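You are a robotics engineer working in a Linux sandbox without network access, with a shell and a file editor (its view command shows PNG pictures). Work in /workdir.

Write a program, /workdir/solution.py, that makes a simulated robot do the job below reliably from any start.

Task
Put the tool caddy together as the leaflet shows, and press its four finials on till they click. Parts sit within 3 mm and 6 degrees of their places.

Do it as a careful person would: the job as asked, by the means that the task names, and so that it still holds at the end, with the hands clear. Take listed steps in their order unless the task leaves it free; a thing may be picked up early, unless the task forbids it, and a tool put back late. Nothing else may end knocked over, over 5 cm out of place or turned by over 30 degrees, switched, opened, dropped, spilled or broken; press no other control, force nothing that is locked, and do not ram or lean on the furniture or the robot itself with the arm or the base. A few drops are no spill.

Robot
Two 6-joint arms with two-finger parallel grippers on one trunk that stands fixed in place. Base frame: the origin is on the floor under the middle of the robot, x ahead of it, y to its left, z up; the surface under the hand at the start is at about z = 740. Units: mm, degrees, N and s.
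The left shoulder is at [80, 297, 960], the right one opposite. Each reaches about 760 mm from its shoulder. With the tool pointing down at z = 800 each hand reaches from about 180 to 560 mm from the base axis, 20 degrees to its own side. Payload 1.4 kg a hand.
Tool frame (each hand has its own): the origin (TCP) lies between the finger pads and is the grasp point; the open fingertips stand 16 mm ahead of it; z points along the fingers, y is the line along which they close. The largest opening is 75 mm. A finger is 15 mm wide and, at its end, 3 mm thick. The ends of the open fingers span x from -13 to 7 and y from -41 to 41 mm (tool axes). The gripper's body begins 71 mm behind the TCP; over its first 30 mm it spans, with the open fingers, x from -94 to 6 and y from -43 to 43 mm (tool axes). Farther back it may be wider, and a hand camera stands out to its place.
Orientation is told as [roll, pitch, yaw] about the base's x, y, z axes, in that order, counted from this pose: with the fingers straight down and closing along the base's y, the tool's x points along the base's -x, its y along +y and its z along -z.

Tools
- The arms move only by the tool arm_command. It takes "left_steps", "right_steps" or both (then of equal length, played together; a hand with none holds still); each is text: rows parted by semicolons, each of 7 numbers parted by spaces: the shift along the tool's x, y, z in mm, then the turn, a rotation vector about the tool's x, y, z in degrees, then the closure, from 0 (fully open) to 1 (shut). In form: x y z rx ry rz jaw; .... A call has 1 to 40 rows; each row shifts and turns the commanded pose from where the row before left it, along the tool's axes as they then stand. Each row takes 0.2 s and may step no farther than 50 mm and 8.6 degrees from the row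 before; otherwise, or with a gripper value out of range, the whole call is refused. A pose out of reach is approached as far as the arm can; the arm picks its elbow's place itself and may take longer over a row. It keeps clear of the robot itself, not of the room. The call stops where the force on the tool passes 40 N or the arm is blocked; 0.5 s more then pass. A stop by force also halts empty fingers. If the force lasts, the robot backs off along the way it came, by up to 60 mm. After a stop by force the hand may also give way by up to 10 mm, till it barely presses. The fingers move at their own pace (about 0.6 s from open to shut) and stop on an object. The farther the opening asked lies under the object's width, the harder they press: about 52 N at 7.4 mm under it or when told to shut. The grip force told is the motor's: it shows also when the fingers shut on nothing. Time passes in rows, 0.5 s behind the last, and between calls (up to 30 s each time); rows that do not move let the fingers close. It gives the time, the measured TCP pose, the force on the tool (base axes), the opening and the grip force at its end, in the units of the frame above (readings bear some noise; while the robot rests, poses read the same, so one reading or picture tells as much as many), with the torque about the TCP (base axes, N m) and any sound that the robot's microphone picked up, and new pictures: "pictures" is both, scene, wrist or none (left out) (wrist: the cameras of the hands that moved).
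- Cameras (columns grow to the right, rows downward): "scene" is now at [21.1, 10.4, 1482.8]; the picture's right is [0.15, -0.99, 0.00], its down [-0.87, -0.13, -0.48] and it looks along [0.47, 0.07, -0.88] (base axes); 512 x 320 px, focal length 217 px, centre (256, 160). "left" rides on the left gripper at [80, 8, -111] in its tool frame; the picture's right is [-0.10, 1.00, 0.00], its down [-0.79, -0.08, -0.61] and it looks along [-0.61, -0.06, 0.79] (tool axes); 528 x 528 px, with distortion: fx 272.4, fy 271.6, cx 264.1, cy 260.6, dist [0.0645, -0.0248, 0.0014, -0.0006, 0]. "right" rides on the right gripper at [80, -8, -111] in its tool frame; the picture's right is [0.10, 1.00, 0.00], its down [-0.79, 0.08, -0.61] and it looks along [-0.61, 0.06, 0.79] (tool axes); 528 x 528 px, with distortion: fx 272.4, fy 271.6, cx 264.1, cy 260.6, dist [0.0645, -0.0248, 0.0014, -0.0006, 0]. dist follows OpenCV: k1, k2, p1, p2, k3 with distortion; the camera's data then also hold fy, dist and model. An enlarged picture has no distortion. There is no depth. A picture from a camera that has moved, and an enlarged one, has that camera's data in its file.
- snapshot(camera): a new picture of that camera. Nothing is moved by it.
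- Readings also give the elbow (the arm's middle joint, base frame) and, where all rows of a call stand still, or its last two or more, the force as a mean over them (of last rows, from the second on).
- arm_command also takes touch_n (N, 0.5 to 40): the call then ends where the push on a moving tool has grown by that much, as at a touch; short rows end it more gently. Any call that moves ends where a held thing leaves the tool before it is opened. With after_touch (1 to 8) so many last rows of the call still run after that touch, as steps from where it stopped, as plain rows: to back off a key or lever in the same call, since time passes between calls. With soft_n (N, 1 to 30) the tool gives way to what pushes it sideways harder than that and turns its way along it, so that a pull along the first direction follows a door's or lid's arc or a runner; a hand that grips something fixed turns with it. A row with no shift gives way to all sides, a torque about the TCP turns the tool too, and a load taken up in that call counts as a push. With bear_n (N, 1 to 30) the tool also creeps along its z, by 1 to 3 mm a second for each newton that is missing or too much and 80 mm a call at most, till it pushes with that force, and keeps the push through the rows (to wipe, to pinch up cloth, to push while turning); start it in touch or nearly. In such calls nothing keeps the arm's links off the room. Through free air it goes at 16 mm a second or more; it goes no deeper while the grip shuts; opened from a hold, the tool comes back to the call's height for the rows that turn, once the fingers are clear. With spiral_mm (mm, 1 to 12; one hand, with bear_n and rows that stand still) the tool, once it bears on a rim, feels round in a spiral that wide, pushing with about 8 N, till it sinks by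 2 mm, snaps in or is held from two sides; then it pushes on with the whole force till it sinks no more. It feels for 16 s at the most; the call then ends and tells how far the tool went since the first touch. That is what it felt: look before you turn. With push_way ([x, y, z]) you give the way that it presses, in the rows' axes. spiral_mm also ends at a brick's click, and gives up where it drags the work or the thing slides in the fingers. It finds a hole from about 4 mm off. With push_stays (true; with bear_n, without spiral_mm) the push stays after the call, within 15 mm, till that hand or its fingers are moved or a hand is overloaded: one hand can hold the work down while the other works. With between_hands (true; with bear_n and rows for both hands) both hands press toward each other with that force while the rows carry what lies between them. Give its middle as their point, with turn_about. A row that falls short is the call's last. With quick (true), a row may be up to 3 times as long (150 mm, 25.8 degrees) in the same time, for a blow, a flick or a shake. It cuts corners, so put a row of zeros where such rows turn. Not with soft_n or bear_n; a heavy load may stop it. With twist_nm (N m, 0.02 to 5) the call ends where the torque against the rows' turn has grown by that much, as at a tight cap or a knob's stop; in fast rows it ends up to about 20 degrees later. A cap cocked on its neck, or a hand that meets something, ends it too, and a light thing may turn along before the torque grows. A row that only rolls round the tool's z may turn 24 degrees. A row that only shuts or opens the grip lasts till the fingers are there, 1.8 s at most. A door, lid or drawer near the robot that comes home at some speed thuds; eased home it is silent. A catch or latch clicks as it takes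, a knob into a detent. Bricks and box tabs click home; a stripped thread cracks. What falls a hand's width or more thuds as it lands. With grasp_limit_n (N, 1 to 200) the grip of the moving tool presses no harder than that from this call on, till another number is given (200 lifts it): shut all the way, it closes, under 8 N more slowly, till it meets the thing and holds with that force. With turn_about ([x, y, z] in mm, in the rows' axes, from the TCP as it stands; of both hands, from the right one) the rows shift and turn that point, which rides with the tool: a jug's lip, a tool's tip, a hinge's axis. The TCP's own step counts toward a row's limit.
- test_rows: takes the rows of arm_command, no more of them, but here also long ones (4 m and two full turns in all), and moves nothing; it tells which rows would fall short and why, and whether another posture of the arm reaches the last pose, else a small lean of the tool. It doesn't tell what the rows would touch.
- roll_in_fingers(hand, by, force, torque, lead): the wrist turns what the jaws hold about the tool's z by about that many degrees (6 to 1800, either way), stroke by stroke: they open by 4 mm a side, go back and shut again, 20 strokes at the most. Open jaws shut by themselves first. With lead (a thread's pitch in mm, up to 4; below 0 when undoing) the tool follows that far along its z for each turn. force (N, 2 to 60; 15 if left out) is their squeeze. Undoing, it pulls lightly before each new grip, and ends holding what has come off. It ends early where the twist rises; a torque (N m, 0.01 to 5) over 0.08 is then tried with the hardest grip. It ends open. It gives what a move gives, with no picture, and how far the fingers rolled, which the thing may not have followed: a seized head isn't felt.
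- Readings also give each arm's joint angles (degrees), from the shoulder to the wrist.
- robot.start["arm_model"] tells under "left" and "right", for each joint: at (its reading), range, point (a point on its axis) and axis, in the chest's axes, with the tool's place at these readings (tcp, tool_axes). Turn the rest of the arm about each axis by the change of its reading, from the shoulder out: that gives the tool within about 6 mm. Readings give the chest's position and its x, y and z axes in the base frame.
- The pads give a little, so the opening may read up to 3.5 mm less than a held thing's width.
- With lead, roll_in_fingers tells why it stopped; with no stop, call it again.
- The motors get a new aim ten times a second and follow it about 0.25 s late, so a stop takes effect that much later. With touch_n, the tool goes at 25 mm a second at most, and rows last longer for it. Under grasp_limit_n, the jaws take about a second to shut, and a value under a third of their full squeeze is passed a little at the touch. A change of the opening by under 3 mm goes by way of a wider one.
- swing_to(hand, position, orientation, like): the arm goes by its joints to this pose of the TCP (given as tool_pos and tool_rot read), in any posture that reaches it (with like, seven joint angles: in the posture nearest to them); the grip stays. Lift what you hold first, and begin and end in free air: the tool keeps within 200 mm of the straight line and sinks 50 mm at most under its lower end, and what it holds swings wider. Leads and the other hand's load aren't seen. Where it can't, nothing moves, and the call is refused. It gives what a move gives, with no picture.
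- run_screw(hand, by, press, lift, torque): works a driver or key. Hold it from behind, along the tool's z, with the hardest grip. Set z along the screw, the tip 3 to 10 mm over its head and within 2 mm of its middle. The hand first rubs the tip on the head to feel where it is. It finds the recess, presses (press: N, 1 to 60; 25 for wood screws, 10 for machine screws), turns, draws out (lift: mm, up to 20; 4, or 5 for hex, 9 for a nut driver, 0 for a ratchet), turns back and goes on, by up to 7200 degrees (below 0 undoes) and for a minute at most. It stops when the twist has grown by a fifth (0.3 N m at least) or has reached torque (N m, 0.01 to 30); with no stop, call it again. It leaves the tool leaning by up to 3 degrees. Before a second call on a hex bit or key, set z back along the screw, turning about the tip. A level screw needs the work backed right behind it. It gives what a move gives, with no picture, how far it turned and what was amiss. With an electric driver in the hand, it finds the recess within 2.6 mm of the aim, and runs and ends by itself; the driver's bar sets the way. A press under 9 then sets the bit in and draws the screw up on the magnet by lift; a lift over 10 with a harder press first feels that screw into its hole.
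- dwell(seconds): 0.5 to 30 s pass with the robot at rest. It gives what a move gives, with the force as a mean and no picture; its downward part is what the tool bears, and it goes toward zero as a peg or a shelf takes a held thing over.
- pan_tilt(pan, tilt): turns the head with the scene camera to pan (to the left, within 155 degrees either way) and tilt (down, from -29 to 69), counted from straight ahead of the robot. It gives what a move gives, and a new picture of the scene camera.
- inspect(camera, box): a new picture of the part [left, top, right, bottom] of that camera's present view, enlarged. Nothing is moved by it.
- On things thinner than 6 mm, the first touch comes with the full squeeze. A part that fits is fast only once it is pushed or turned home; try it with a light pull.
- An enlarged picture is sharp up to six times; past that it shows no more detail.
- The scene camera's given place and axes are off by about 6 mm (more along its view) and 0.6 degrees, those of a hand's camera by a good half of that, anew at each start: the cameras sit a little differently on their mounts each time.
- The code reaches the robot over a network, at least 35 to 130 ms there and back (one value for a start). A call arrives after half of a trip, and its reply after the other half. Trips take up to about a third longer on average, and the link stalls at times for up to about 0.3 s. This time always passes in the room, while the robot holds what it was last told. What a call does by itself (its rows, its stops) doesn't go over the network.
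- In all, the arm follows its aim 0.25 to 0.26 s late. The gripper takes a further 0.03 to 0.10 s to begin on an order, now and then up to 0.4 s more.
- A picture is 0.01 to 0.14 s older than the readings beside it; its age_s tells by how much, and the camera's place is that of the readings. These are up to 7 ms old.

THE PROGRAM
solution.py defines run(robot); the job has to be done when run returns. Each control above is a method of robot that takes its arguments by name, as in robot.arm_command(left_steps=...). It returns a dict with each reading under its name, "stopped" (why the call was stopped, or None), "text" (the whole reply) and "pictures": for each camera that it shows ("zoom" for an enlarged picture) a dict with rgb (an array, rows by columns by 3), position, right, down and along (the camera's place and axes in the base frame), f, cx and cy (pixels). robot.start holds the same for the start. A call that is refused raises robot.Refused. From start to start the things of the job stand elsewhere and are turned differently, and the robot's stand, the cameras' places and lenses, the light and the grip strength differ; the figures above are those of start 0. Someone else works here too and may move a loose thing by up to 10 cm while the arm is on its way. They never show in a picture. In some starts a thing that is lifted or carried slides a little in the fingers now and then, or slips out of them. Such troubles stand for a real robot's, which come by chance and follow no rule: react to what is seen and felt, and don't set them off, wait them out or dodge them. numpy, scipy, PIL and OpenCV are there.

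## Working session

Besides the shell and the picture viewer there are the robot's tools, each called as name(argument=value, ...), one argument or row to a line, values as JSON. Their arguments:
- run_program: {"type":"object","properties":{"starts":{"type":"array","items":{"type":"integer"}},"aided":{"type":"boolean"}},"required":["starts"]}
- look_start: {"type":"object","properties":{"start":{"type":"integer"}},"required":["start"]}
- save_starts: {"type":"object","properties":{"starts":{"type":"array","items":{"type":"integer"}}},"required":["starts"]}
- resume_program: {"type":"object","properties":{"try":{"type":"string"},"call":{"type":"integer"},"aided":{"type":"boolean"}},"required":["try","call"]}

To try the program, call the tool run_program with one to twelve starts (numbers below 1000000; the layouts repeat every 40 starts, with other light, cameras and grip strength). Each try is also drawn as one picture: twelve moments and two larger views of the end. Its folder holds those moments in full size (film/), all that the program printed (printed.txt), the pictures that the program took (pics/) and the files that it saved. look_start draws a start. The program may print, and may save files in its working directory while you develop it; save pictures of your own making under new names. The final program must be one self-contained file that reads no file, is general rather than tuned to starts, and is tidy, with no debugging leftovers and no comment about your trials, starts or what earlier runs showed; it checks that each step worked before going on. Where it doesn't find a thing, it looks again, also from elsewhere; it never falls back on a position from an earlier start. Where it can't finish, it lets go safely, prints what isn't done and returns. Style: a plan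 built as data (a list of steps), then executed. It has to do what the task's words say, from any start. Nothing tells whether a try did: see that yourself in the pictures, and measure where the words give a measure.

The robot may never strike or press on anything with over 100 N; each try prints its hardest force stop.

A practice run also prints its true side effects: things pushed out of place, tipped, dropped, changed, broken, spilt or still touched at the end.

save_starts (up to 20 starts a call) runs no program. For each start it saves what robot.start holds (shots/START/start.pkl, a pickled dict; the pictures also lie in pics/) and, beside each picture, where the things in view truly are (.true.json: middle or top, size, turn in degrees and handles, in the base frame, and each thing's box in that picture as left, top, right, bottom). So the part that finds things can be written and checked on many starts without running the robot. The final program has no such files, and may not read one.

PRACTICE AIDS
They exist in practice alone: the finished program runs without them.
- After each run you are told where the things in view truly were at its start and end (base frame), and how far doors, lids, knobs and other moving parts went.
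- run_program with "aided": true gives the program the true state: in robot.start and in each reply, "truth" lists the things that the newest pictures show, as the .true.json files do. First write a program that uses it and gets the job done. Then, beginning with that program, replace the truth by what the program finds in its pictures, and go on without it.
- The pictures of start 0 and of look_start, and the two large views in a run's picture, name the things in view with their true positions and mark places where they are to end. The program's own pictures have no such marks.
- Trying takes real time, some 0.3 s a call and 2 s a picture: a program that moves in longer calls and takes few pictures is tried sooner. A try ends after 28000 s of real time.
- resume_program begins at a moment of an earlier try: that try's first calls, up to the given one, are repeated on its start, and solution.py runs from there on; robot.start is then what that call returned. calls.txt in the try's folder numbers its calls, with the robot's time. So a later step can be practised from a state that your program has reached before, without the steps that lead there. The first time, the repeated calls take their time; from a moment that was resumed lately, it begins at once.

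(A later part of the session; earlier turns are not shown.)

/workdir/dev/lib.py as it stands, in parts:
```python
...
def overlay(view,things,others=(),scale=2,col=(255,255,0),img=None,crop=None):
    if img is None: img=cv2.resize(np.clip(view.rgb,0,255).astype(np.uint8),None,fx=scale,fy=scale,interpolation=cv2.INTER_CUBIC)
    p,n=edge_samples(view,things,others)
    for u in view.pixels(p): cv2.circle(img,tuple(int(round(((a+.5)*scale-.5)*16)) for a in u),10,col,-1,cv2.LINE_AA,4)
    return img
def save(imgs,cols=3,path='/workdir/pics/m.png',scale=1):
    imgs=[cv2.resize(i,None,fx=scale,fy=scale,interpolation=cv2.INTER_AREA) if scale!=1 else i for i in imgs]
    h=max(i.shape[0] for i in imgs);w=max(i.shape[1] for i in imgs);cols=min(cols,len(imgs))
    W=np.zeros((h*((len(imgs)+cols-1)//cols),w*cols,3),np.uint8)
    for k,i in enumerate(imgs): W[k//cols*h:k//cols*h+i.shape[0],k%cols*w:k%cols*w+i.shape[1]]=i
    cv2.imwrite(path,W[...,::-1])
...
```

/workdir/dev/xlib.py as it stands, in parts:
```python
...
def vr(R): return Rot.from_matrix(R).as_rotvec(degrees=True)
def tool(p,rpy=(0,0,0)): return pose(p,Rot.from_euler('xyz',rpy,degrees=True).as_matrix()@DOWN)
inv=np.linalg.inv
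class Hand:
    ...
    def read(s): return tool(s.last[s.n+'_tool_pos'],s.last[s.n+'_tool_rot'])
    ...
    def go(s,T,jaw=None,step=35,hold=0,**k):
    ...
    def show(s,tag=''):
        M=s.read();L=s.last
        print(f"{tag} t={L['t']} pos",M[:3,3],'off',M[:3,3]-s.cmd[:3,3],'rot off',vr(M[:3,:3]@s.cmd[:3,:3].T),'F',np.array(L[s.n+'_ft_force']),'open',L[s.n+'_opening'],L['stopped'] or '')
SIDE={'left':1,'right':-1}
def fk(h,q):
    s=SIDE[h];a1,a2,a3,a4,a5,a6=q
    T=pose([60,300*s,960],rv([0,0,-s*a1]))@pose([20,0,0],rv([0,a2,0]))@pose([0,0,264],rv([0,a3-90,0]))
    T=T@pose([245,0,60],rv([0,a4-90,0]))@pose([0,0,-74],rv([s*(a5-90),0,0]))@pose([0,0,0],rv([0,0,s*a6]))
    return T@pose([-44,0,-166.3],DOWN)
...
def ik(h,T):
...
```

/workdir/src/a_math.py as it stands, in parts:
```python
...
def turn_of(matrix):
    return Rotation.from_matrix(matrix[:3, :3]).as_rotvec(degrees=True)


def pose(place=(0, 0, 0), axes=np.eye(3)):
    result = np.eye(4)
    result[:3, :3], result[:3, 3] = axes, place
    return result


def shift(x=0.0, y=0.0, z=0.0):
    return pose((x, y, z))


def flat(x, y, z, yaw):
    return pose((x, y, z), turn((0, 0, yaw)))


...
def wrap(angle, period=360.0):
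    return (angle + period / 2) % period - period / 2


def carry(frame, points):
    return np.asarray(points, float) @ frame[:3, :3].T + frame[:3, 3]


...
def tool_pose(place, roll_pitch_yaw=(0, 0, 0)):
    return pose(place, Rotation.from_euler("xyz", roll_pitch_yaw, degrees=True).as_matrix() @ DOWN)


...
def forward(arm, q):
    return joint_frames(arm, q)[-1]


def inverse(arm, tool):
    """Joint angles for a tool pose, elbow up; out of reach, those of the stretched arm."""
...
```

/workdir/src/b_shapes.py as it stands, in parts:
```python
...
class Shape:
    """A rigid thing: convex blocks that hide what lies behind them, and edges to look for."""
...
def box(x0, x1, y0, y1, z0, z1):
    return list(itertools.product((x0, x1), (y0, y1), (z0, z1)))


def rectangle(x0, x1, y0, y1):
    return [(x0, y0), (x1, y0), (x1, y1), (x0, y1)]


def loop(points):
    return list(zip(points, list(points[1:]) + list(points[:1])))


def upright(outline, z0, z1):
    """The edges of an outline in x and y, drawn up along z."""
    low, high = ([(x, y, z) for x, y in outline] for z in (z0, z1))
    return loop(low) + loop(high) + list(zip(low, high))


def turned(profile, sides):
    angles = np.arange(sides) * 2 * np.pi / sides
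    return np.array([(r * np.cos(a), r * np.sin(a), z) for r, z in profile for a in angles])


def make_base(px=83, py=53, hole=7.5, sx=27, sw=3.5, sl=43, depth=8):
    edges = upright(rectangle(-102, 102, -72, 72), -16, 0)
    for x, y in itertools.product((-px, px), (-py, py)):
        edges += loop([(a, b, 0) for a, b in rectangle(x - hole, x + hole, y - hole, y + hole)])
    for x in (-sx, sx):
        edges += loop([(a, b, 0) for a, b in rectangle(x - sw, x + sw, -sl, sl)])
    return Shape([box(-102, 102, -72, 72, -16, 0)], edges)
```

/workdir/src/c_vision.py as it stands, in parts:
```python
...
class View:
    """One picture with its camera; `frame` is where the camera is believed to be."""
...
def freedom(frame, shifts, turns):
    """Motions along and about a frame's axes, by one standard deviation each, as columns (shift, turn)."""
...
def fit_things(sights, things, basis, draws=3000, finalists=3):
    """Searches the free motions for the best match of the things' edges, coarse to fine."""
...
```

View /workdir/pics/m.png

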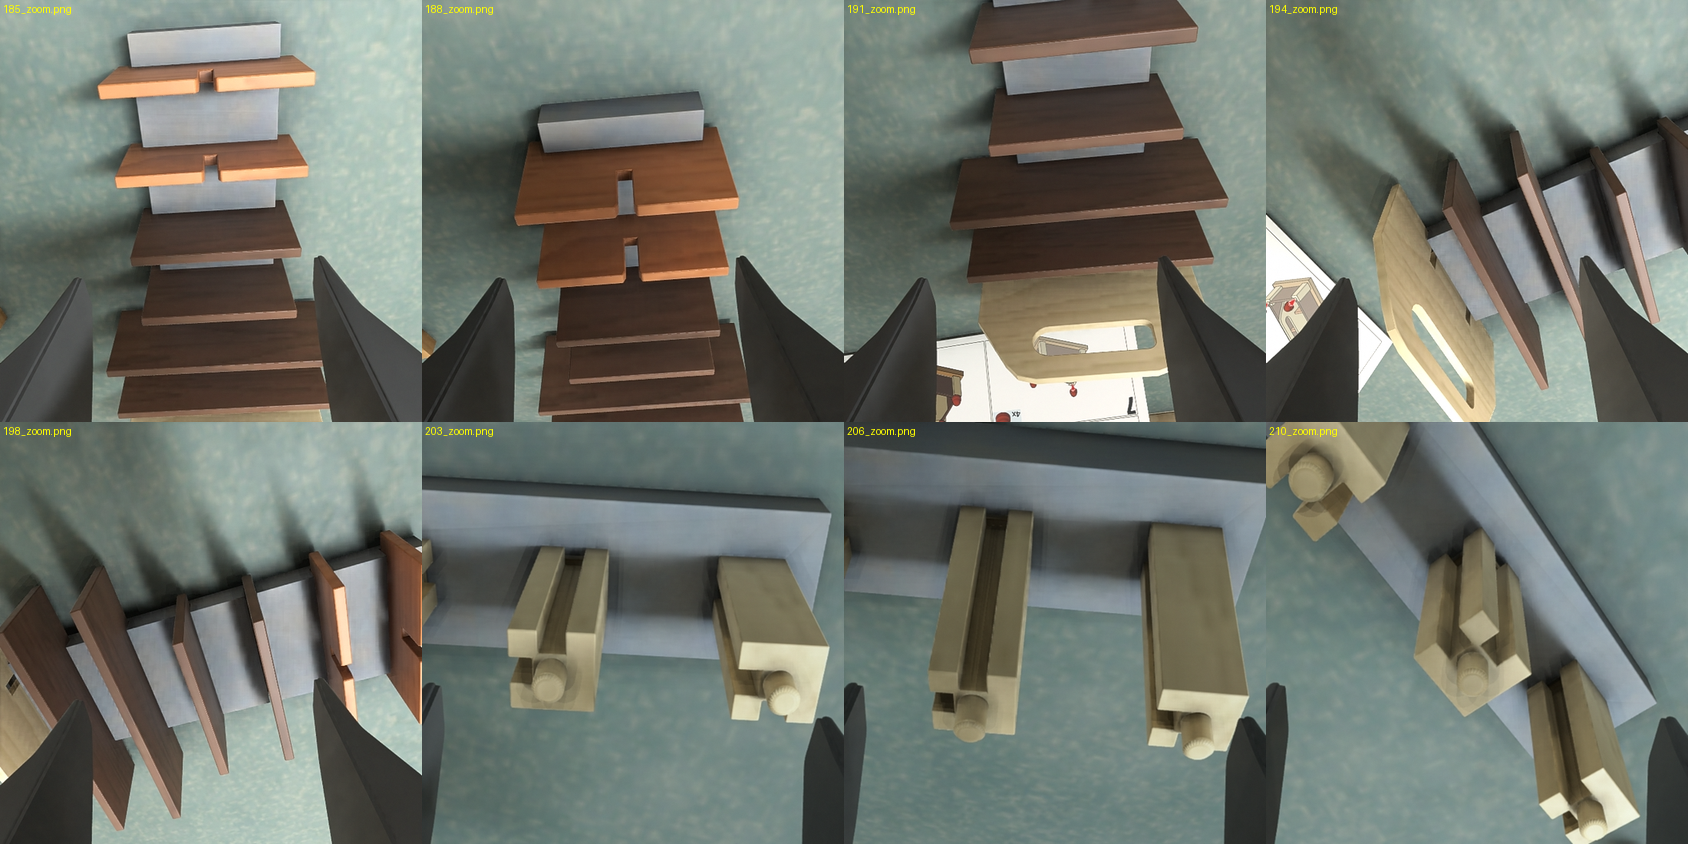

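```bash
cd /workdir/dev; cat > t.py <<'E'
from lib import *
M=pickle.load(open('mount.pkl','rb'))
log=pickle.load(open(f'../runs/008_start0/e4.pkl','rb'))
h='left';L=[l for l in log if l[1]==h and l[0]=='stair']
B=flat(406,79,756,-66);sh=make_base(83,53,7.5,28,3.75,50.75);q0=inverse(h,L[0][2]);print(q0)
Mt=pose([80,8,-111],M[h][:3,:3]);prev=None
for l in L[4:]:
    T=tool_pose(l[3][h+'_tool_pos'],l[3][h+'_tool_rot']);qj=np.delete(l[3][h+'_joint angles'],2)
    s=f"{(inverse(h,l[2])-q0)[0]:5.2f} {qj-q0.round(1)} fk-read {forward(h,qj)[:3,3]-T[:3,3]} {turn_of(forward(h,qj)@inv(T))}"
    if l[4] is not None:
        v=View(l[4]);f=fit_things([(v,[])],[(sh,B)],freedom(T@shift(-44,0,-200),(8,8,8),(3,3,3)));Tc=v.frame@inv(Mt)
        s+=f" cam-read {Tc[:3,3]-T[:3,3]} true-q {inverse(h,inv(f.motion)@Tc)-qj}"
    print(s)
E
python3 t.py
```

```text
[33.72 49.84 56.19 73.98 90.    3.72]
 1.00 [ 0.7 -0.5  0.7  0.8  1.2  1.2] fk-read [-0.2   0.05 -0.32] [ 0.12  0.04 -0.  ] cam-read [ 0.16 -0.18 -0.17] true-q [ 1.93 -1.95  3.89 -4.86  2.12 -0.07]
 1.25 [ 0.9 -0.2  0.1  1.6  1.8  1.6] fk-read [-0.04  0.25  0.17] [ 0.04  0.01 -0.  ]
 1.50 [ 1.  -0.2  0.1  1.9  2.1  2. ] fk-read [-0.04  0.4   0.13] [-0.04  0.   -0.  ] cam-read [-0.94  0.2  -0.35] true-q [ 2.   -1.86  3.97 -4.79  2.13  0.02]
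 1.75 [ 1.2  0.3 -0.6  2.9  2.6  2.5] fk-read [ 0.09  0.18 -0.21] [ 0.06 -0.03 -0.  ]
 2.00 [ 1.5  0.8 -1.1  3.6  3.2  3.1] fk-read [0.15 0.11 0.02] [ 0.06 -0.03 -0.01] cam-read [ 0.17 -0.19  0.26] true-q [ 1.96 -2.03  4.17 -5.03  2.08 -0.02]
 2.25 [ 1.6  0.8 -1.1  3.9  3.4  3.6] fk-read [ 0.17  0.07 -0.29] [-0.   -0.07  0.1 ]
 2.50 [ 2.   0.7 -1.   4.   4.3  4.2] fk-read [-0.06  0.4   0.02] [ 0.05 -0.05 -0.01] cam-read [-0.05 -0.16 -0.25] true-q [ 1.99 -1.92  4.07 -5.06  2.07  0.04]
 2.25 [ 2.   1.  -1.4  4.2  4.2  4.2] fk-read [0.26 0.09 0.08] [-0.07 -0.09 -0.01]
 2.00 [ 2.   1.  -1.3  4.1  4.2  4.2] fk-read [-0.16  0.3  -0.26] [ 0.02  0.09 -0.01] cam-read [-0.04 -0.2  -0.42] true-q [ 2.02 -1.95  4.09 -4.96  2.19  0.07]
 1.75 [ 1.9  1.1 -1.5  4.2  4.1  4.1] fk-read [-0.12  0.35 -0.08] [ 0.07 -0.03 -0.01]
 1.50 [ 1.8  1.  -1.4  3.9  3.8  4. ] fk-read [-0.01 -0.04  0.25] [ 0.01 -0.05 -0.01] cam-read [ 0.57 -0.79 -0.31] true-q [ 2.21 -1.89  4.08 -5.01  2.3   0.1 ]
 1.25 [ 1.7  1.  -1.4  3.   3.1  3.3] fk-read [ 0.03 -0.09  0.24] [-0.05 -0.08 -0.  ]
 1.00 [ 1.6  1.  -1.4  2.9  2.7  2.9] fk-read [-0.44 -0.1   0.24] [-0.04 -0.01 -0.  ] cam-read [ 0.39 -0.69 -0.42] true-q [ 2.28 -1.86  4.   -4.97  2.34  0.03]
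 0.75 [ 1.1  1.  -1.4  2.2  2.   2.2] fk-read [ 0.05 -0.13  0.1 ] [-0.03 -0.   -0.  ]
 0.50 [ 1.1  1.1 -1.5  2.1  2.   2. ] fk-read [ 0.11  0.2  -0.14] [ 0.1   0.05 -0.  ] cam-read [ 0.14 -0.36 -0.3 ] true-q [ 2.31 -1.94  4.08 -4.87  2.37  0.12]
 0.25 [ 0.8  1.  -0.8  0.8  1.2  1.6] fk-read [-0.01 -0.14  0.17] [-0.02 -0.01 -0.  ]
 0.00 [ 0.6  1.  -0.7  0.4  0.7  1. ] fk-read [-0.14 -0.2  -0.2 ] [ 0.07  0.01 -0.1 ] cam-read [-0.23 -0.53 -0.19] true-q [ 2.28 -1.82  3.88 -4.74  2.38  0.09]
-0.25 [ 0.2  1.  -0.8  0.5  0.3  0.5] fk-read [0.01 0.34 0.26] [ 0.03 -0.05 -0.  ]
-0.50 [ 0.2  1.  -0.7 -0.3 -0.2 -0.1] fk-read [ 0.15 -0.19 -0.21] [ 0.01  0.01 -0.  ] cam-read [ 0.24 -0.14 -0.5 ] true-q [ 2.29 -1.79  3.81 -4.69  2.45  0.01]
-0.75 [-0.3  1.  -0.8 -0.4 -1.  -0.7] fk-read [-0.36  0.02  0.23] [ 0.02  0.05 -0.  ]
-1.00 [-0.6  1.  -0.7 -0.9 -1.5 -1.1] fk-read [ 0.06  0.25 -0.06] [0.01 0.07 0.1 ] cam-read [ 0.15 -0.3  -0.07] true-q [ 2.35 -1.8   3.85 -4.73  2.51  0.04]
-1.25 [-0.6  0.8  0.4 -1.9 -1.6 -1.4] fk-read [0.31 0.11 0.13] [ 0.04 -0.07  0.  ]
-1.50 [-0.9  0.7  0.5 -2.3 -2.2 -1.9] fk-read [-0.11  0.12 -0.23] [0.09 0.03 0.  ] cam-read [ 0.05 -0.3  -0.11] true-q [ 2.3  -1.75  3.74 -4.64  2.49  0.09]
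-1.75 [-1.2  0.4  0.6 -2.7 -2.8 -2.8] fk-read [ 0.31 -0.17  0.27] [ 0.03 -0.09  0.  ]
-2.00 [-1.5  0.4  0.6 -3.  -3.4 -3.2] fk-read [ 0.18  0.26 -0.24] [ 0.    0.03 -0.  ] cam-read [-0.06 -0.32 -0.23] true-q [ 2.35 -1.81  3.84 -4.69  2.54  0.07]
-2.25 [-1.6 -0.2  1.3 -4.  -3.6 -3.4] fk-read [-0.14 -0.52 -0.16] [-0.    0.02 -0.  ]
-2.50 [-1.9 -0.4  1.5 -4.5 -4.2 -4.2] fk-read [ 0.32  0.56 -0.46] [ 0.01 -0.05  0.  ] cam-read [ 0.08  0.02 -0.44] true-q [ 2.35 -1.81  3.78 -4.63  2.48  0.04]
-2.25 [-1.9 -0.5  1.6 -4.5 -4.2 -4.2] fk-read [ 0.06  0.52 -0.01] [ 0.01 -0.05  0.  ]
-2.00 [-1.8 -0.4  1.5 -4.4 -4.2 -4.2] fk-read [-0.27 -0.06 -0.3 ] [-0.03  0.09 -0.1 ] cam-read [-0.15 -0.24 -0.29] true-q [ 2.23 -1.85  3.83 -4.74  2.46  0.02]
-1.75 [-1.7 -0.5  1.5 -4.  -4.  -4.1] fk-read [0.47 0.24 0.41] [ 0.   -0.03  0.  ]
-1.50 [-1.6 -0.4  1.5 -3.6 -4.  -3.9] fk-read [-0.09 -0.26 -0.18] [-0.03  0.12 -0.1 ] cam-read [ 0.28 -0.33 -0.05] true-q [ 2.02 -1.83  3.78 -4.7   2.29 -0.08]
-1.25 [-1.5 -0.5  1.5 -3.1 -3.2 -3.3] fk-read [-0.08 -0.38  0.33] [-0.05 -0.06 -0.  ]
-1.00 [-1.5 -0.5  1.5 -2.2 -2.7 -2.8] fk-read [0.08 0.44 0.35] [ 0.09 -0.01  0.1 ] cam-read [ 0.01 -0.28 -0.07] true-q [ 2.   -1.78  3.84 -4.78  2.22 -0.1 ]
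-0.75 [-1.2 -0.5  1.5 -2.1 -2.4 -2.5] fk-read [-0.48 -0.09  0.19] [ 0.01  0.05 -0.  ]
-0.50 [-0.9 -0.5  1.5 -1.8 -1.7 -2. ] fk-read [0.31 0.18 0.22] [-0.05 -0.03  0.1 ] cam-read [-0.21  0.02 -0.11] true-q [ 2.   -1.82  3.86 -4.67  2.22 -0.08]
-0.25 [-0.7 -0.4  1.  -0.8 -1.1 -1.3] fk-read [-0.24  0.09 -0.28] [ 0.02  0.04 -0.  ]
 0.00 [-0.4 -0.4  0.8 -0.4 -0.8 -0.9] fk-read [0.17 0.12 0.14] [-0.03 -0.05 -0.  ] cam-read [ 0.08 -0.11 -0.13] true-q [ 1.98 -1.94  4.04 -4.86  2.21 -0.07]
```

```bash
cd /workdir; cat > dev/e5.py <<'E'
def run(robot):
    log=[];t0=time.time();rng=np.random.default_rng(0)
    H={h:Hand(robot,h) for h in SIDE}
    H['right'].go(tool([230,-430,1000],[0,0,-35]))
    h=H['left'];n='left'
    def rec(tag,tgt): log.append((tag,tgt.copy(),h.cmd.copy(),{k:v for k,v in h.last.items() if k not in('pictures','truth')}))
    def path(qs,hold):
        rows=[];P=h.cmd
        for q in qs:
            Q=fk(n,q);D=inv(P)@Q;rows.append([*D[:3,3],*vr(D[:3,:3]),0]);P=Q
        h.rows(rows+[[0]*7]*hold)
    T=tool([340,40,930],[0,0,-10]);h.go(T,hold=4);q0=ik(n,T)
    band=np.array([.45,1.5,1.,.75,.8,.8]);dn=ik(n,tool([340,40,920],[0,0,-10]))-q0;print(q0,dn)
    sg=np.sign(dn);sg[[0,4,5]]=1
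    for name,back,steps in (('D1',1.0,2),('D2',1.0,6),('D3',2.5,3)):
        for k in range(14):
            q=q0+(rng.normal(size=6)*.15 if k>=7 else 0)
            a=q-sg*(band+back*np.array([.6,1,1,1,1,1]));b=q+sg*band
            path([a]*3+[a+(b-a)*(i+1)/steps for i in range(steps)],3);rec(name,fk(n,q))
    for name,reps,dec in (('G1',1,np.linspace(2.2,.5,14)),('G2',2,np.linspace(1.6,.7,14))):
        for k in range(10):
            q=q0+rng.normal(size=6)*.4
            path([q+sg*band*a*(-1)**i for i,a in enumerate(dec) for _ in range(reps)]+[q],2);rec(name,fk(n,q))
    print('real',time.time()-t0,h.last['t'])
    for j in range(6):
        for amp in (1.0,1.3,1.6,2.0):
            q=ik(n,h.read());path([q],2);rec(f'P0 {j} {amp}',fk(n,q))
            for k in range(3):
                q=ik(n,h.read());e=np.eye(6)[j]*band*amp*(1 if amp in(1.0,1.6) else -1)
                path([q+e,q],1);rec(f'P {j} {amp}',fk(n,q))
    print('real',time.time()-t0,h.last['t'])
    h.last=robot.swing_to(hand='left',position=[340,60,930],orientation=[0,0,-10]);h.cmd=tool([340,60,930],[0,0,-10]);h.show('swing');print(h.last['text'][:300])
    h.rows([[0]*7]*5);h.show()
    pickle.dump(log,open('e5.pkl','wb'))
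E
cat dev/xlib.py dev/e5.py > solution.py
```

```text
(no output)
```

run_program(
  starts=[0],
  aided=true,
)

```text
start 0: the program crashed; ended at 79 s after 31 calls; force stops 0; side effects: none; picture: runs/009_start0/film.png
truly, at the start (base frame, mm): caddy base middle [406.0, 79.0, 748.0], turned -66.0 degrees; grooved post middle [449.0, -109.0, 793.0], turned -102.0 degrees; grooved post middle [437.0, -165.0, 793.0], turned 168.0 degrees; grooved post middle [424.0, -222.0, 793.0], turned -12.0 degrees; grooved post middle [412.0, -279.0, 793.0], turned -102.0 degrees; cross divider middle [285.0, 377.0, 777.0], turned -101.0 degrees; short panel middle [367.0, 361.0, 781.0], turned -101.0 degrees; long panel middle [450.0, 346.0, 781.0], turned -101.0 degrees; cross divider middle [326.0, 369.0, 777.0], turned -101.0 degrees; short panel middle [409.0, 354.0, 781.0], turned -101.0 degrees; long panel middle [491.0, 338.0, 781.0], turned -101.0 degrees; handle board middle [533.0, 331.0, 807.0], turned -101.0 degrees; turned finial middle [561.0, 34.0, 753.0], turned -20.0 degrees; turned finial middle [245.0, 214.0, 753.0], turned -156.0 degrees; turned finial middle [251.0, -160.0, 753.0], turned 30.0 degrees; turned finial middle [249.0, -79.0, 753.0], turned -6.0 degrees
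truly, at the end (base frame, mm): caddy base middle [406.0, 79.0, 748.0], turned -66.0 degrees; grooved post middle [449.0, -109.0, 793.0], turned -102.0 degrees; grooved post middle [437.0, -165.0, 793.0], turned 168.0 degrees; grooved post middle [424.0, -222.0, 793.0], turned -12.0 degrees; grooved post middle [412.0, -279.0, 793.0], turned -102.0 degrees; cross divider middle [285.0, 377.0, 777.0], turned -101.0 degrees; short panel middle [367.0, 361.0, 781.0], turned -101.0 degrees; long panel middle [450.0, 346.0, 781.0], turned -101.0 degrees; cross divider middle [326.0, 369.0, 777.0], turned -101.0 degrees; short panel middle [409.0, 354.0, 781.0], turned -101.0 degrees; long panel middle [491.0, 338.0, 781.0], turned -101.0 degrees; handle board middle [533.0, 331.0, 807.0], turned -101.0 degrees; turned finial middle [245.0, 214.0, 753.0], turned -156.0 degrees; turned finial middle [251.0, -160.0, 753.0], turned 30.0 degrees; turned finial middle [249.0, -79.0, 753.0], turned -6.0 degrees; post rack middle [431.0, -194.0, 750.0], turned -102.0 degrees
[39.62 34.   71.7  74.29 90.   29.62] [ 0.    0.13  2.06 -2.2   0.    0.  ]
Traceback (most recent call last):
  File "solution.py", line 70, in run
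    path([a]*3+[a+(b-a)*(i+1)/steps for i in range(steps)],3);rec(name,fk(n,q))
    ~~~~^^^^^^^^^^^^^^^^^^^^^^^^^^^^^^^^^^^^^^^^^^^^^^^^^^^^^
  File "solution.py", line 62, in path
    h.rows(rows+[[0]*7]*hold)
    ~~~~~~^^^^^^^^^^^^^^^^^^^
  File "solution.py", line 19, in rows
    s.last=s.r.arm_command(**{s.n+'_steps':txt},**k);return s.last
           ~~~~~~~~~~~~~~~^^^^^^^^^^^^^^^^^^^^^^^^^^
Refused: row 1 steps farther than a row can; nothing moved
```

```bash
cd /workdir/dev; cat > t.py <<'E'
from lib import *
log=pickle.load(open(f'../runs/009_start0/e5.pkl','rb'));h='left'
rd=lambda l:tool_pose(l[3][h+'_tool_pos'],l[3][h+'_tool_rot'])
for name in ('D1','D2','D3','G1','G2'):
    L=[l for l in log if l[0]==name]
    e=np.array([np.r_[carry(rd(l),[0,0,70])-carry(l[1],[0,0,70]),inverse(h,rd(l))-inverse(h,l[1])] for l in L])
    print(name,'mean',e.mean(0),'sd same',e[:7].std(0),'sd',e[7:].std(0))
for j in range(6):
    for amp in (1.0,1.3,1.6,2.0):
        print(j,amp,[(inverse(h,rd(l))-inverse(h,l[1]))[j].round(2).item() for l in log if l[0]==f'P {j} {amp}'],end=' ; ')
    print()
print(np.array([inverse(h,rd(l))-inverse(h,l[1]) for l in log if l[0].startswith('P 5') or l[0].startswith('P0')]).std(0))
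E
python3 t.py
```

```text
Traceback (most recent call last):
  File "/workdir/dev/t.py", line 2, in <module>
    log=pickle.load(open(f'../runs/009_start0/e5.pkl','rb'));h='left'
                    ~~~~^^^^^^^^^^^^^^^^^^^^^^^^^^^^^^^^^^^
FileNotFoundError: [Errno 2] No such file or directory: '../runs/009_start0/e5.pkl'
```

```bash
cd /workdir; python3 - <<'E'
s=open('dev/e5.py').read()
s=s.replace("Q=fk(n,q);D=inv(P)@Q;rows.append([*D[:3,3],*vr(D[:3,:3]),0]);P=Q","""Q=fk(n,q);D=inv(P)@Q
            if np.linalg.norm(D[:3,3])>48 or np.linalg.norm(vr(D[:3,:3]))>8.4:
                M=fk(n,(q+ik(n,P))/2);D=inv(P)@M;rows.append([*D[:3,3],*vr(D[:3,:3]),0]);D=inv(M)@Q
            rows.append([*D[:3,3],*vr(D[:3,:3]),0]);P=Q""").replace("('D3',2.5,3)","('D3',2.0,3)")
s=s.replace("def run(robot):\n    log=[];","def run(robot):\n    log=[]\n    try: go(robot,log)\n    finally: pickle.dump(log,open('e5.pkl','wb'))\ndef go(robot,log):\n    ")
open('dev/e5.py','w').write(s)
E
cat dev/xlib.py dev/e5.py > solution.py
```

```text
(no output)
```

run_program(
  starts=[0],
  aided=true,
)

```text
start 0: the program ran to its end; ended at 353 s after 162 calls; force stops 0; side effects: none; picture: runs/010_start0/film.png
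truly, at the start (base frame, mm): caddy base middle [406.0, 79.0, 748.0], turned -66.0 degrees; grooved post middle [449.0, -109.0, 793.0], turned -102.0 degrees; grooved post middle [437.0, -165.0, 793.0], turned 168.0 degrees; grooved post middle [424.0, -222.0, 793.0], turned -12.0 degrees; grooved post middle [412.0, -279.0, 793.0], turned -102.0 degrees; cross divider middle [285.0, 377.0, 777.0], turned -101.0 degrees; short panel middle [367.0, 361.0, 781.0], turned -101.0 degrees; long panel middle [450.0, 346.0, 781.0], turned -101.0 degrees; cross divider middle [326.0, 369.0, 777.0], turned -101.0 degrees; short panel middle [409.0, 354.0, 781.0], turned -101.0 degrees; long panel middle [491.0, 338.0, 781.0], turned -101.0 degrees; handle board middle [533.0, 331.0, 807.0], turned -101.0 degrees; turned finial middle [561.0, 34.0, 753.0], turned -20.0 degrees; turned finial middle [245.0, 214.0, 753.0], turned -156.0 degrees; turned finial middle [251.0, -160.0, 753.0], turned 30.0 degrees; turned finial middle [249.0, -79.0, 753.0], turned -6.0 degrees
truly, at the end (base frame, mm): caddy base middle [406.0, 79.0, 748.0], turned -66.0 degrees; grooved post middle [449.0, -109.0, 793.0], turned -102.0 degrees; grooved post middle [437.0, -165.0, 793.0], turned 168.0 degrees; grooved post middle [424.0, -222.0, 793.0], turned -12.0 degrees; grooved post middle [412.0, -279.0, 793.0], turned -102.0 degrees; cross divider middle [285.0, 377.0, 777.0], turned -101.0 degrees; short panel middle [367.0, 361.0, 781.0], turned -101.0 degrees; long panel middle [450.0, 346.0, 781.0], turned -101.0 degrees; cross divider middle [326.0, 369.0, 777.0], turned -101.0 degrees; short panel middle [409.0, 354.0, 781.0], turned -101.0 degrees; long panel middle [491.0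, 338.0, 781.0], turned -101.0 degrees; handle board middle [533.0, 331.0, 807.0], turned -101.0 degrees; turned finial middle [245.0, 214.0, 753.0], turned -156.0 degrees; turned finial middle [251.0, -160.0, 753.0], turned 30.0 degrees; turned finial middle [249.0, -79.0, 753.0], turned -6.0 degrees; post rack middle [431.0, -194.0, 750.0], turned -102.0 degrees
[39.62 34.   71.7  74.29 90.   29.62] [ 0.    0.13  2.06 -2.2   0.    0.  ]
real 194.4454836845398 233.1
real 297.0504539012909 350.4
swing t=351.5 pos [335.1  62.8 921.7] off [-4.9  2.8 -8.3] rot off [2.6  2.19 0.65] F [ 5.  -5.5  0.7] open 75.0 
t: 351.5
left_tool_pos: [335.1, 62.8, 921.7]
left_tool_rot: [2.2, 2.6, -9.3]
left_ft_force: [5.0, -5.5, 0.7]
left_ft_torque: [0.03, 0.0, 0.08]
left_opening: 75.0
left_gripper_force: 0.0
left_joint angles: [37.8, 33.1, 0.0, 75.6, 74.7, 90.7, 28.5]
left_elbow: [192.2, 198.1, 1183.5]
right_tool_pos: [2
 t=353.1 pos [339.8  59.3 923.9] off [-0.2 -0.7 -6.1] rot off [1.45 0.77 0.49] F [ 5.1 -5.   1.5] open 75.0
```

```bash
cd /workdir/dev; sed -i 's/009_/010_/' t.py; python3 t.py
```

```text
D1 mean [-0.63  1.17 -3.38 -0.    0.37  0.24 -0.15  0.09 -0.16] sd same [0.38 0.49 1.11 0.06 0.23 0.27 0.21 0.07 0.16] sd [1.03 0.73 0.66 0.04 0.33 0.5  0.21 0.04 0.07]
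D2 mean [ 0.37  0.62 -1.31 -0.03  0.47 -0.41  0.29  0.12 -0.03] sd same [0.63 0.59 0.55 0.05 0.2  0.27 0.3  0.08 0.1 ] sd [0.31 0.62 0.53 0.04 0.16 0.19 0.12 0.08 0.13]
D3 mean [ 0.04  0.56 -2.41  0.03  0.73 -0.53  0.36  0.15 -0.1 ] sd same [0.56 0.89 0.9  0.11 0.19 0.44 0.32 0.08 0.15] sd [0.71 0.56 0.86 0.08 0.31 0.54 0.36 0.06 0.14]
G1 mean [ 0.08  0.27  0.09  0.02  0.39 -0.61  0.51  0.1  -0.02] sd same [0.5  0.52 0.84 0.07 0.18 0.26 0.17 0.04 0.13] sd [0.27 0.37 0.72 0.1  0.12 0.08 0.05 0.07 0.08]
G2 mean [ 0.65 -0.02  0.95  0.04  0.43 -0.88  0.67  0.16  0.03] sd same [1.22 0.87 1.32 0.14 0.2  0.35 0.15 0.05 0.1 ] sd [0.44 0.74 0.65 0.1  0.32 0.46 0.26 0.02 0.13]
0 1.0 [0.06, 0.02, -0.01] ; 0 1.3 [0.09, -0.01, -0.01] ; 0 1.6 [0.05, -0.02, -0.02] ; 0 2.0 [-0.04, -0.03, -0.05] ; 
1 1.0 [0.26, 0.46, -0.05] ; 1 1.3 [-0.05, -0.01, 0.06] ; 1 1.6 [0.73, 0.58, 0.62] ; 1 2.0 [-0.1, 0.14, -0.06] ; 
2 1.0 [-0.21, -0.3, -0.84] ; 2 1.3 [-1.02, -0.86, -0.64] ; 2 1.6 [-0.15, -0.04, -0.04] ; 2 2.0 [-1.75, -0.56, -1.9] ; 
3 1.0 [0.96, 0.27, 0.0] ; 3 1.3 [-0.28, -0.01, 0.2] ; 3 1.6 [0.02, 0.02, -0.17] ; 3 2.0 [-0.42, -0.21, -0.37] ; 
4 1.0 [0.0, 0.0, -0.01] ; 4 1.3 [0.0, -0.0, 0.01] ; 4 1.6 [-0.0, 0.14, -0.01] ; 4 2.0 [-0.13, -0.08, -0.01] ; 
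5 1.0 [0.08, -0.01, -0.04] ; 5 1.3 [-0.02, -0.01, -0.0] ; 5 1.6 [0.02, -0.0, 0.16] ; 5 2.0 [0.03, 0.0, -0.03] ; 
[0.03 0.05 0.3  0.18 0.04 0.04]
```

```bash
cd /workdir; python3 - <<'E'
s=open('src/b_shapes.py').read()
s=s[:s.index('def make_base')]+'''def make_base():
    """Its origin is the middle of its top."""
    edges = upright(rectangle(-102, 102, -72, 72), -16, 0)
    for x, y in itertools.product((-POST_X, POST_X), (-POST_Y, POST_Y)):
        edges += loop([(a, b, 0) for a, b in rectangle(x - 7.5, x + 7.5, y - 7.5, y + 7.5)])
    for x in (-SLOT_X, SLOT_X):
        edges += loop([(a, b, 0) for a, b in rectangle(x - 3.75, x + 3.75, -50.75, 50.75)])
    return Shape([box(-102, 102, -72, 72, -16, 0)], edges)


def make_post(w=11, g=3.75, d=5, h=70, r=4, top=81, t=7, low=14):
    """Its origin is the middle of its shoulder; the grooves face +x and +y."""
    outline = [(-w, -w), (w, -w), (w, -g), (d, -g), (d, g), (w, g), (w, w), (g, w), (g, d), (-g, d), (-g, w), (-w, w)]
    dowel = [(r, h), (r, top - 1), (r - 1, top)]
    blocks = [box(-w, d, -w, d, 0, h), box(-w, w, -w, -g, 0, h), box(-w, -g, -w, w, 0, h), box(g, w, g, w, 0, h),
              turned(dowel, 8)]
    return Shape(blocks, upright(outline, 0, h), [dowel])


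def make_board(outlines, pieces):
    """A 6 mm board from outlines and convex pieces in x and z; its origin is the middle of its lower edge."""
    edges = []
    for outline in outlines:
        front, back = ([(x, y, z) for x, z in outline] for y in (-3, 3))
        steps = np.diff([outline[-1]] + outline + [outline[0]], axis=0)
        bends = wrap(np.diff(np.degrees(np.arctan2(steps[:, 1], steps[:, 0]))))
        edges += loop(front) + loop(back) + [(a, b) for a, b, bend in zip(front, back, bends) if abs(bend) > 60]
    return Shape([[(x, y, z) for x, z in piece for y in (-3, 3)] for piece in pieces], edges)


def mirrored(half):
    return half + [(-x, z) for x, z in half[::-1]]


def make_panel(half, height=70):
    return make_board([rectangle(-half, half, 0, height)], [rectangle(-half, half, 0, height)])


def make_divider(half=49.5, height=62, n=3.75, floor=31):
    return make_board([mirrored([(half, 0), (half, height), (n, height), (n, floor)])],
                      [rectangle(-half, -n, 0, height), rectangle(n, half, 0, height), rectangle(-n, n, 0, floor)])


def make_handle(half=79, z1=70, x2=58, z2=112, x3=50, z3=120, x4=40, top=122, n=3.75, nz=27, hx=28, h0=88, h1=108):
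    rim = [(half, 0), (half, z1), (x2, z2), (x3, z3), (x4, top)]
    foot = [(SLOT_X - n, 0), (SLOT_X - n, nz), (SLOT_X + n, nz), (SLOT_X + n, 0)]
    r, middle = (h1 - h0) / 2, (h1 + h0) / 2
    hole = [(hx + r * np.sin(a), middle - r * np.cos(a)) for a in np.linspace(0, np.pi, 7)]
    sides = [[(s * x, z) for x, z in rim[:4] + [(hx + r, z3), (hx + r, 0)]] for s in (1, -1)]
    return make_board([mirrored(foot + rim), mirrored(hole)],
                      sides + [rectangle(-hx - r, hx + r, nz, h0), rectangle(-x4, x4, h1, top),
                               rectangle(n - SLOT_X, SLOT_X - n, 0, nz)])


def make_rack(half_x, half_y):
    """Its origin is the middle of its top."""
    return Shape([box(-half_x, half_x, -half_y, half_y, -20, 0)],
                 upright(rectangle(-half_x, half_x, -half_y, half_y), -20, 0))


POST_X, POST_Y, SLOT_X = 83.0, 53.0, 28.0
'''
open('src/b_shapes.py','w').write(s)
E
cat > dev/t.py <<'E'
from lib import *
def fingers(w):
    B=[]
    for s in (1,-1):
        f=lambda L:[(x,s*(w/2+t),z) for x,t,z in L]
        B+=[f([(x,t,16) for x in (5,-6) for t in (0,3)]+[(x,t,-13) for x in (6,-33) for t in (0,8)]),f([(x,t,-13) for x in (6,-33) for t in (0,8)]+[(x,t,-56) for x in (6,-80) for t in (2,36)])]
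    return Shape(B+[box(-94,10,-75,75,-125,-56)],halo=3)
FG=fingers(75)
D={'rack':[],'post':[]};ims=[]
for s in (0,5):
    for tag,h,cmd,last,pic in pickle.load(open(f'../runs/008_start{s}/e4.pkl','rb')):
        if tag not in D: continue
        v=View(pic);T=tool_pose(last[h+'_tool_pos'],last[h+'_tool_rot']);W=T@shift(-44,0,-200);oth=[(FG,T)]
        if tag=='rack':
            R={0:flat(409,354,760,-101),5:flat(399,409,760,-96)}[s]
            th=[(make_rack(40,145),R)]+[(sh,R@shift(0,-126+42*i,-14)) for i,sh in enumerate([make_divider()]*2+[make_panel(47.5)]*2+[make_panel(77.5)]*2+[make_handle()])]
        else:
            R={0:flat(430.5,-193.7,760,-102),5:flat(397.5,-171.5,760,-77)}[s]
            th=[(make_rack(110,26),R)]+[(make_post(),R@flat(-87+58*i,0,0,a)) for i,a in enumerate((0,-90,90,0))]
        bs=freedom(W,(6,6,6),(3,3,3))
        if 'dist' in pic: f=fit_things([(v,oth)],th,bs);M=f.motion
        else: f=fit_things([(v,oth)],[(a,M@b) for a,b in th],bs/8);M=f.motion@M
        v._strength={};print(tag,round(f.score,2),end=' ')
        th=[(a,M@b) for a,b in th];D[tag].append((v,oth,th))
pickle.dump([(t,[(v.__dict__,oth[0][1],[b for a,b in th]) for v,oth,th in D[t]]) for t in D],open('parts.pkl','wb'))
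save([overlay(v,th,oth,1.5) for v,oth,th in (D['rack'][-5],D['rack'][-7],D['post'][-3],D['rack'][-3])],2)
E
cd dev; python3 t.py
```

```text
rack 0.79 rack 0.66 rack 0.87 rack 0.78 rack 0.74 rack 0.63 rack 0.66 rack 0.6 rack 0.67 rack 0.65 post 0.73 post 0.65 post 0.66 post 0.6 post 0.72 post 0.65 rack 0.82 rack 0.73 rack 0.87 rack 0.83 rack 0.72 rack 0.65 rack 0.69 rack 0.61 rack 0.7 rack 0.68 post 0.81 post 0.69 post 0.69 post 0.64 post 0.79 post 0.66 
```

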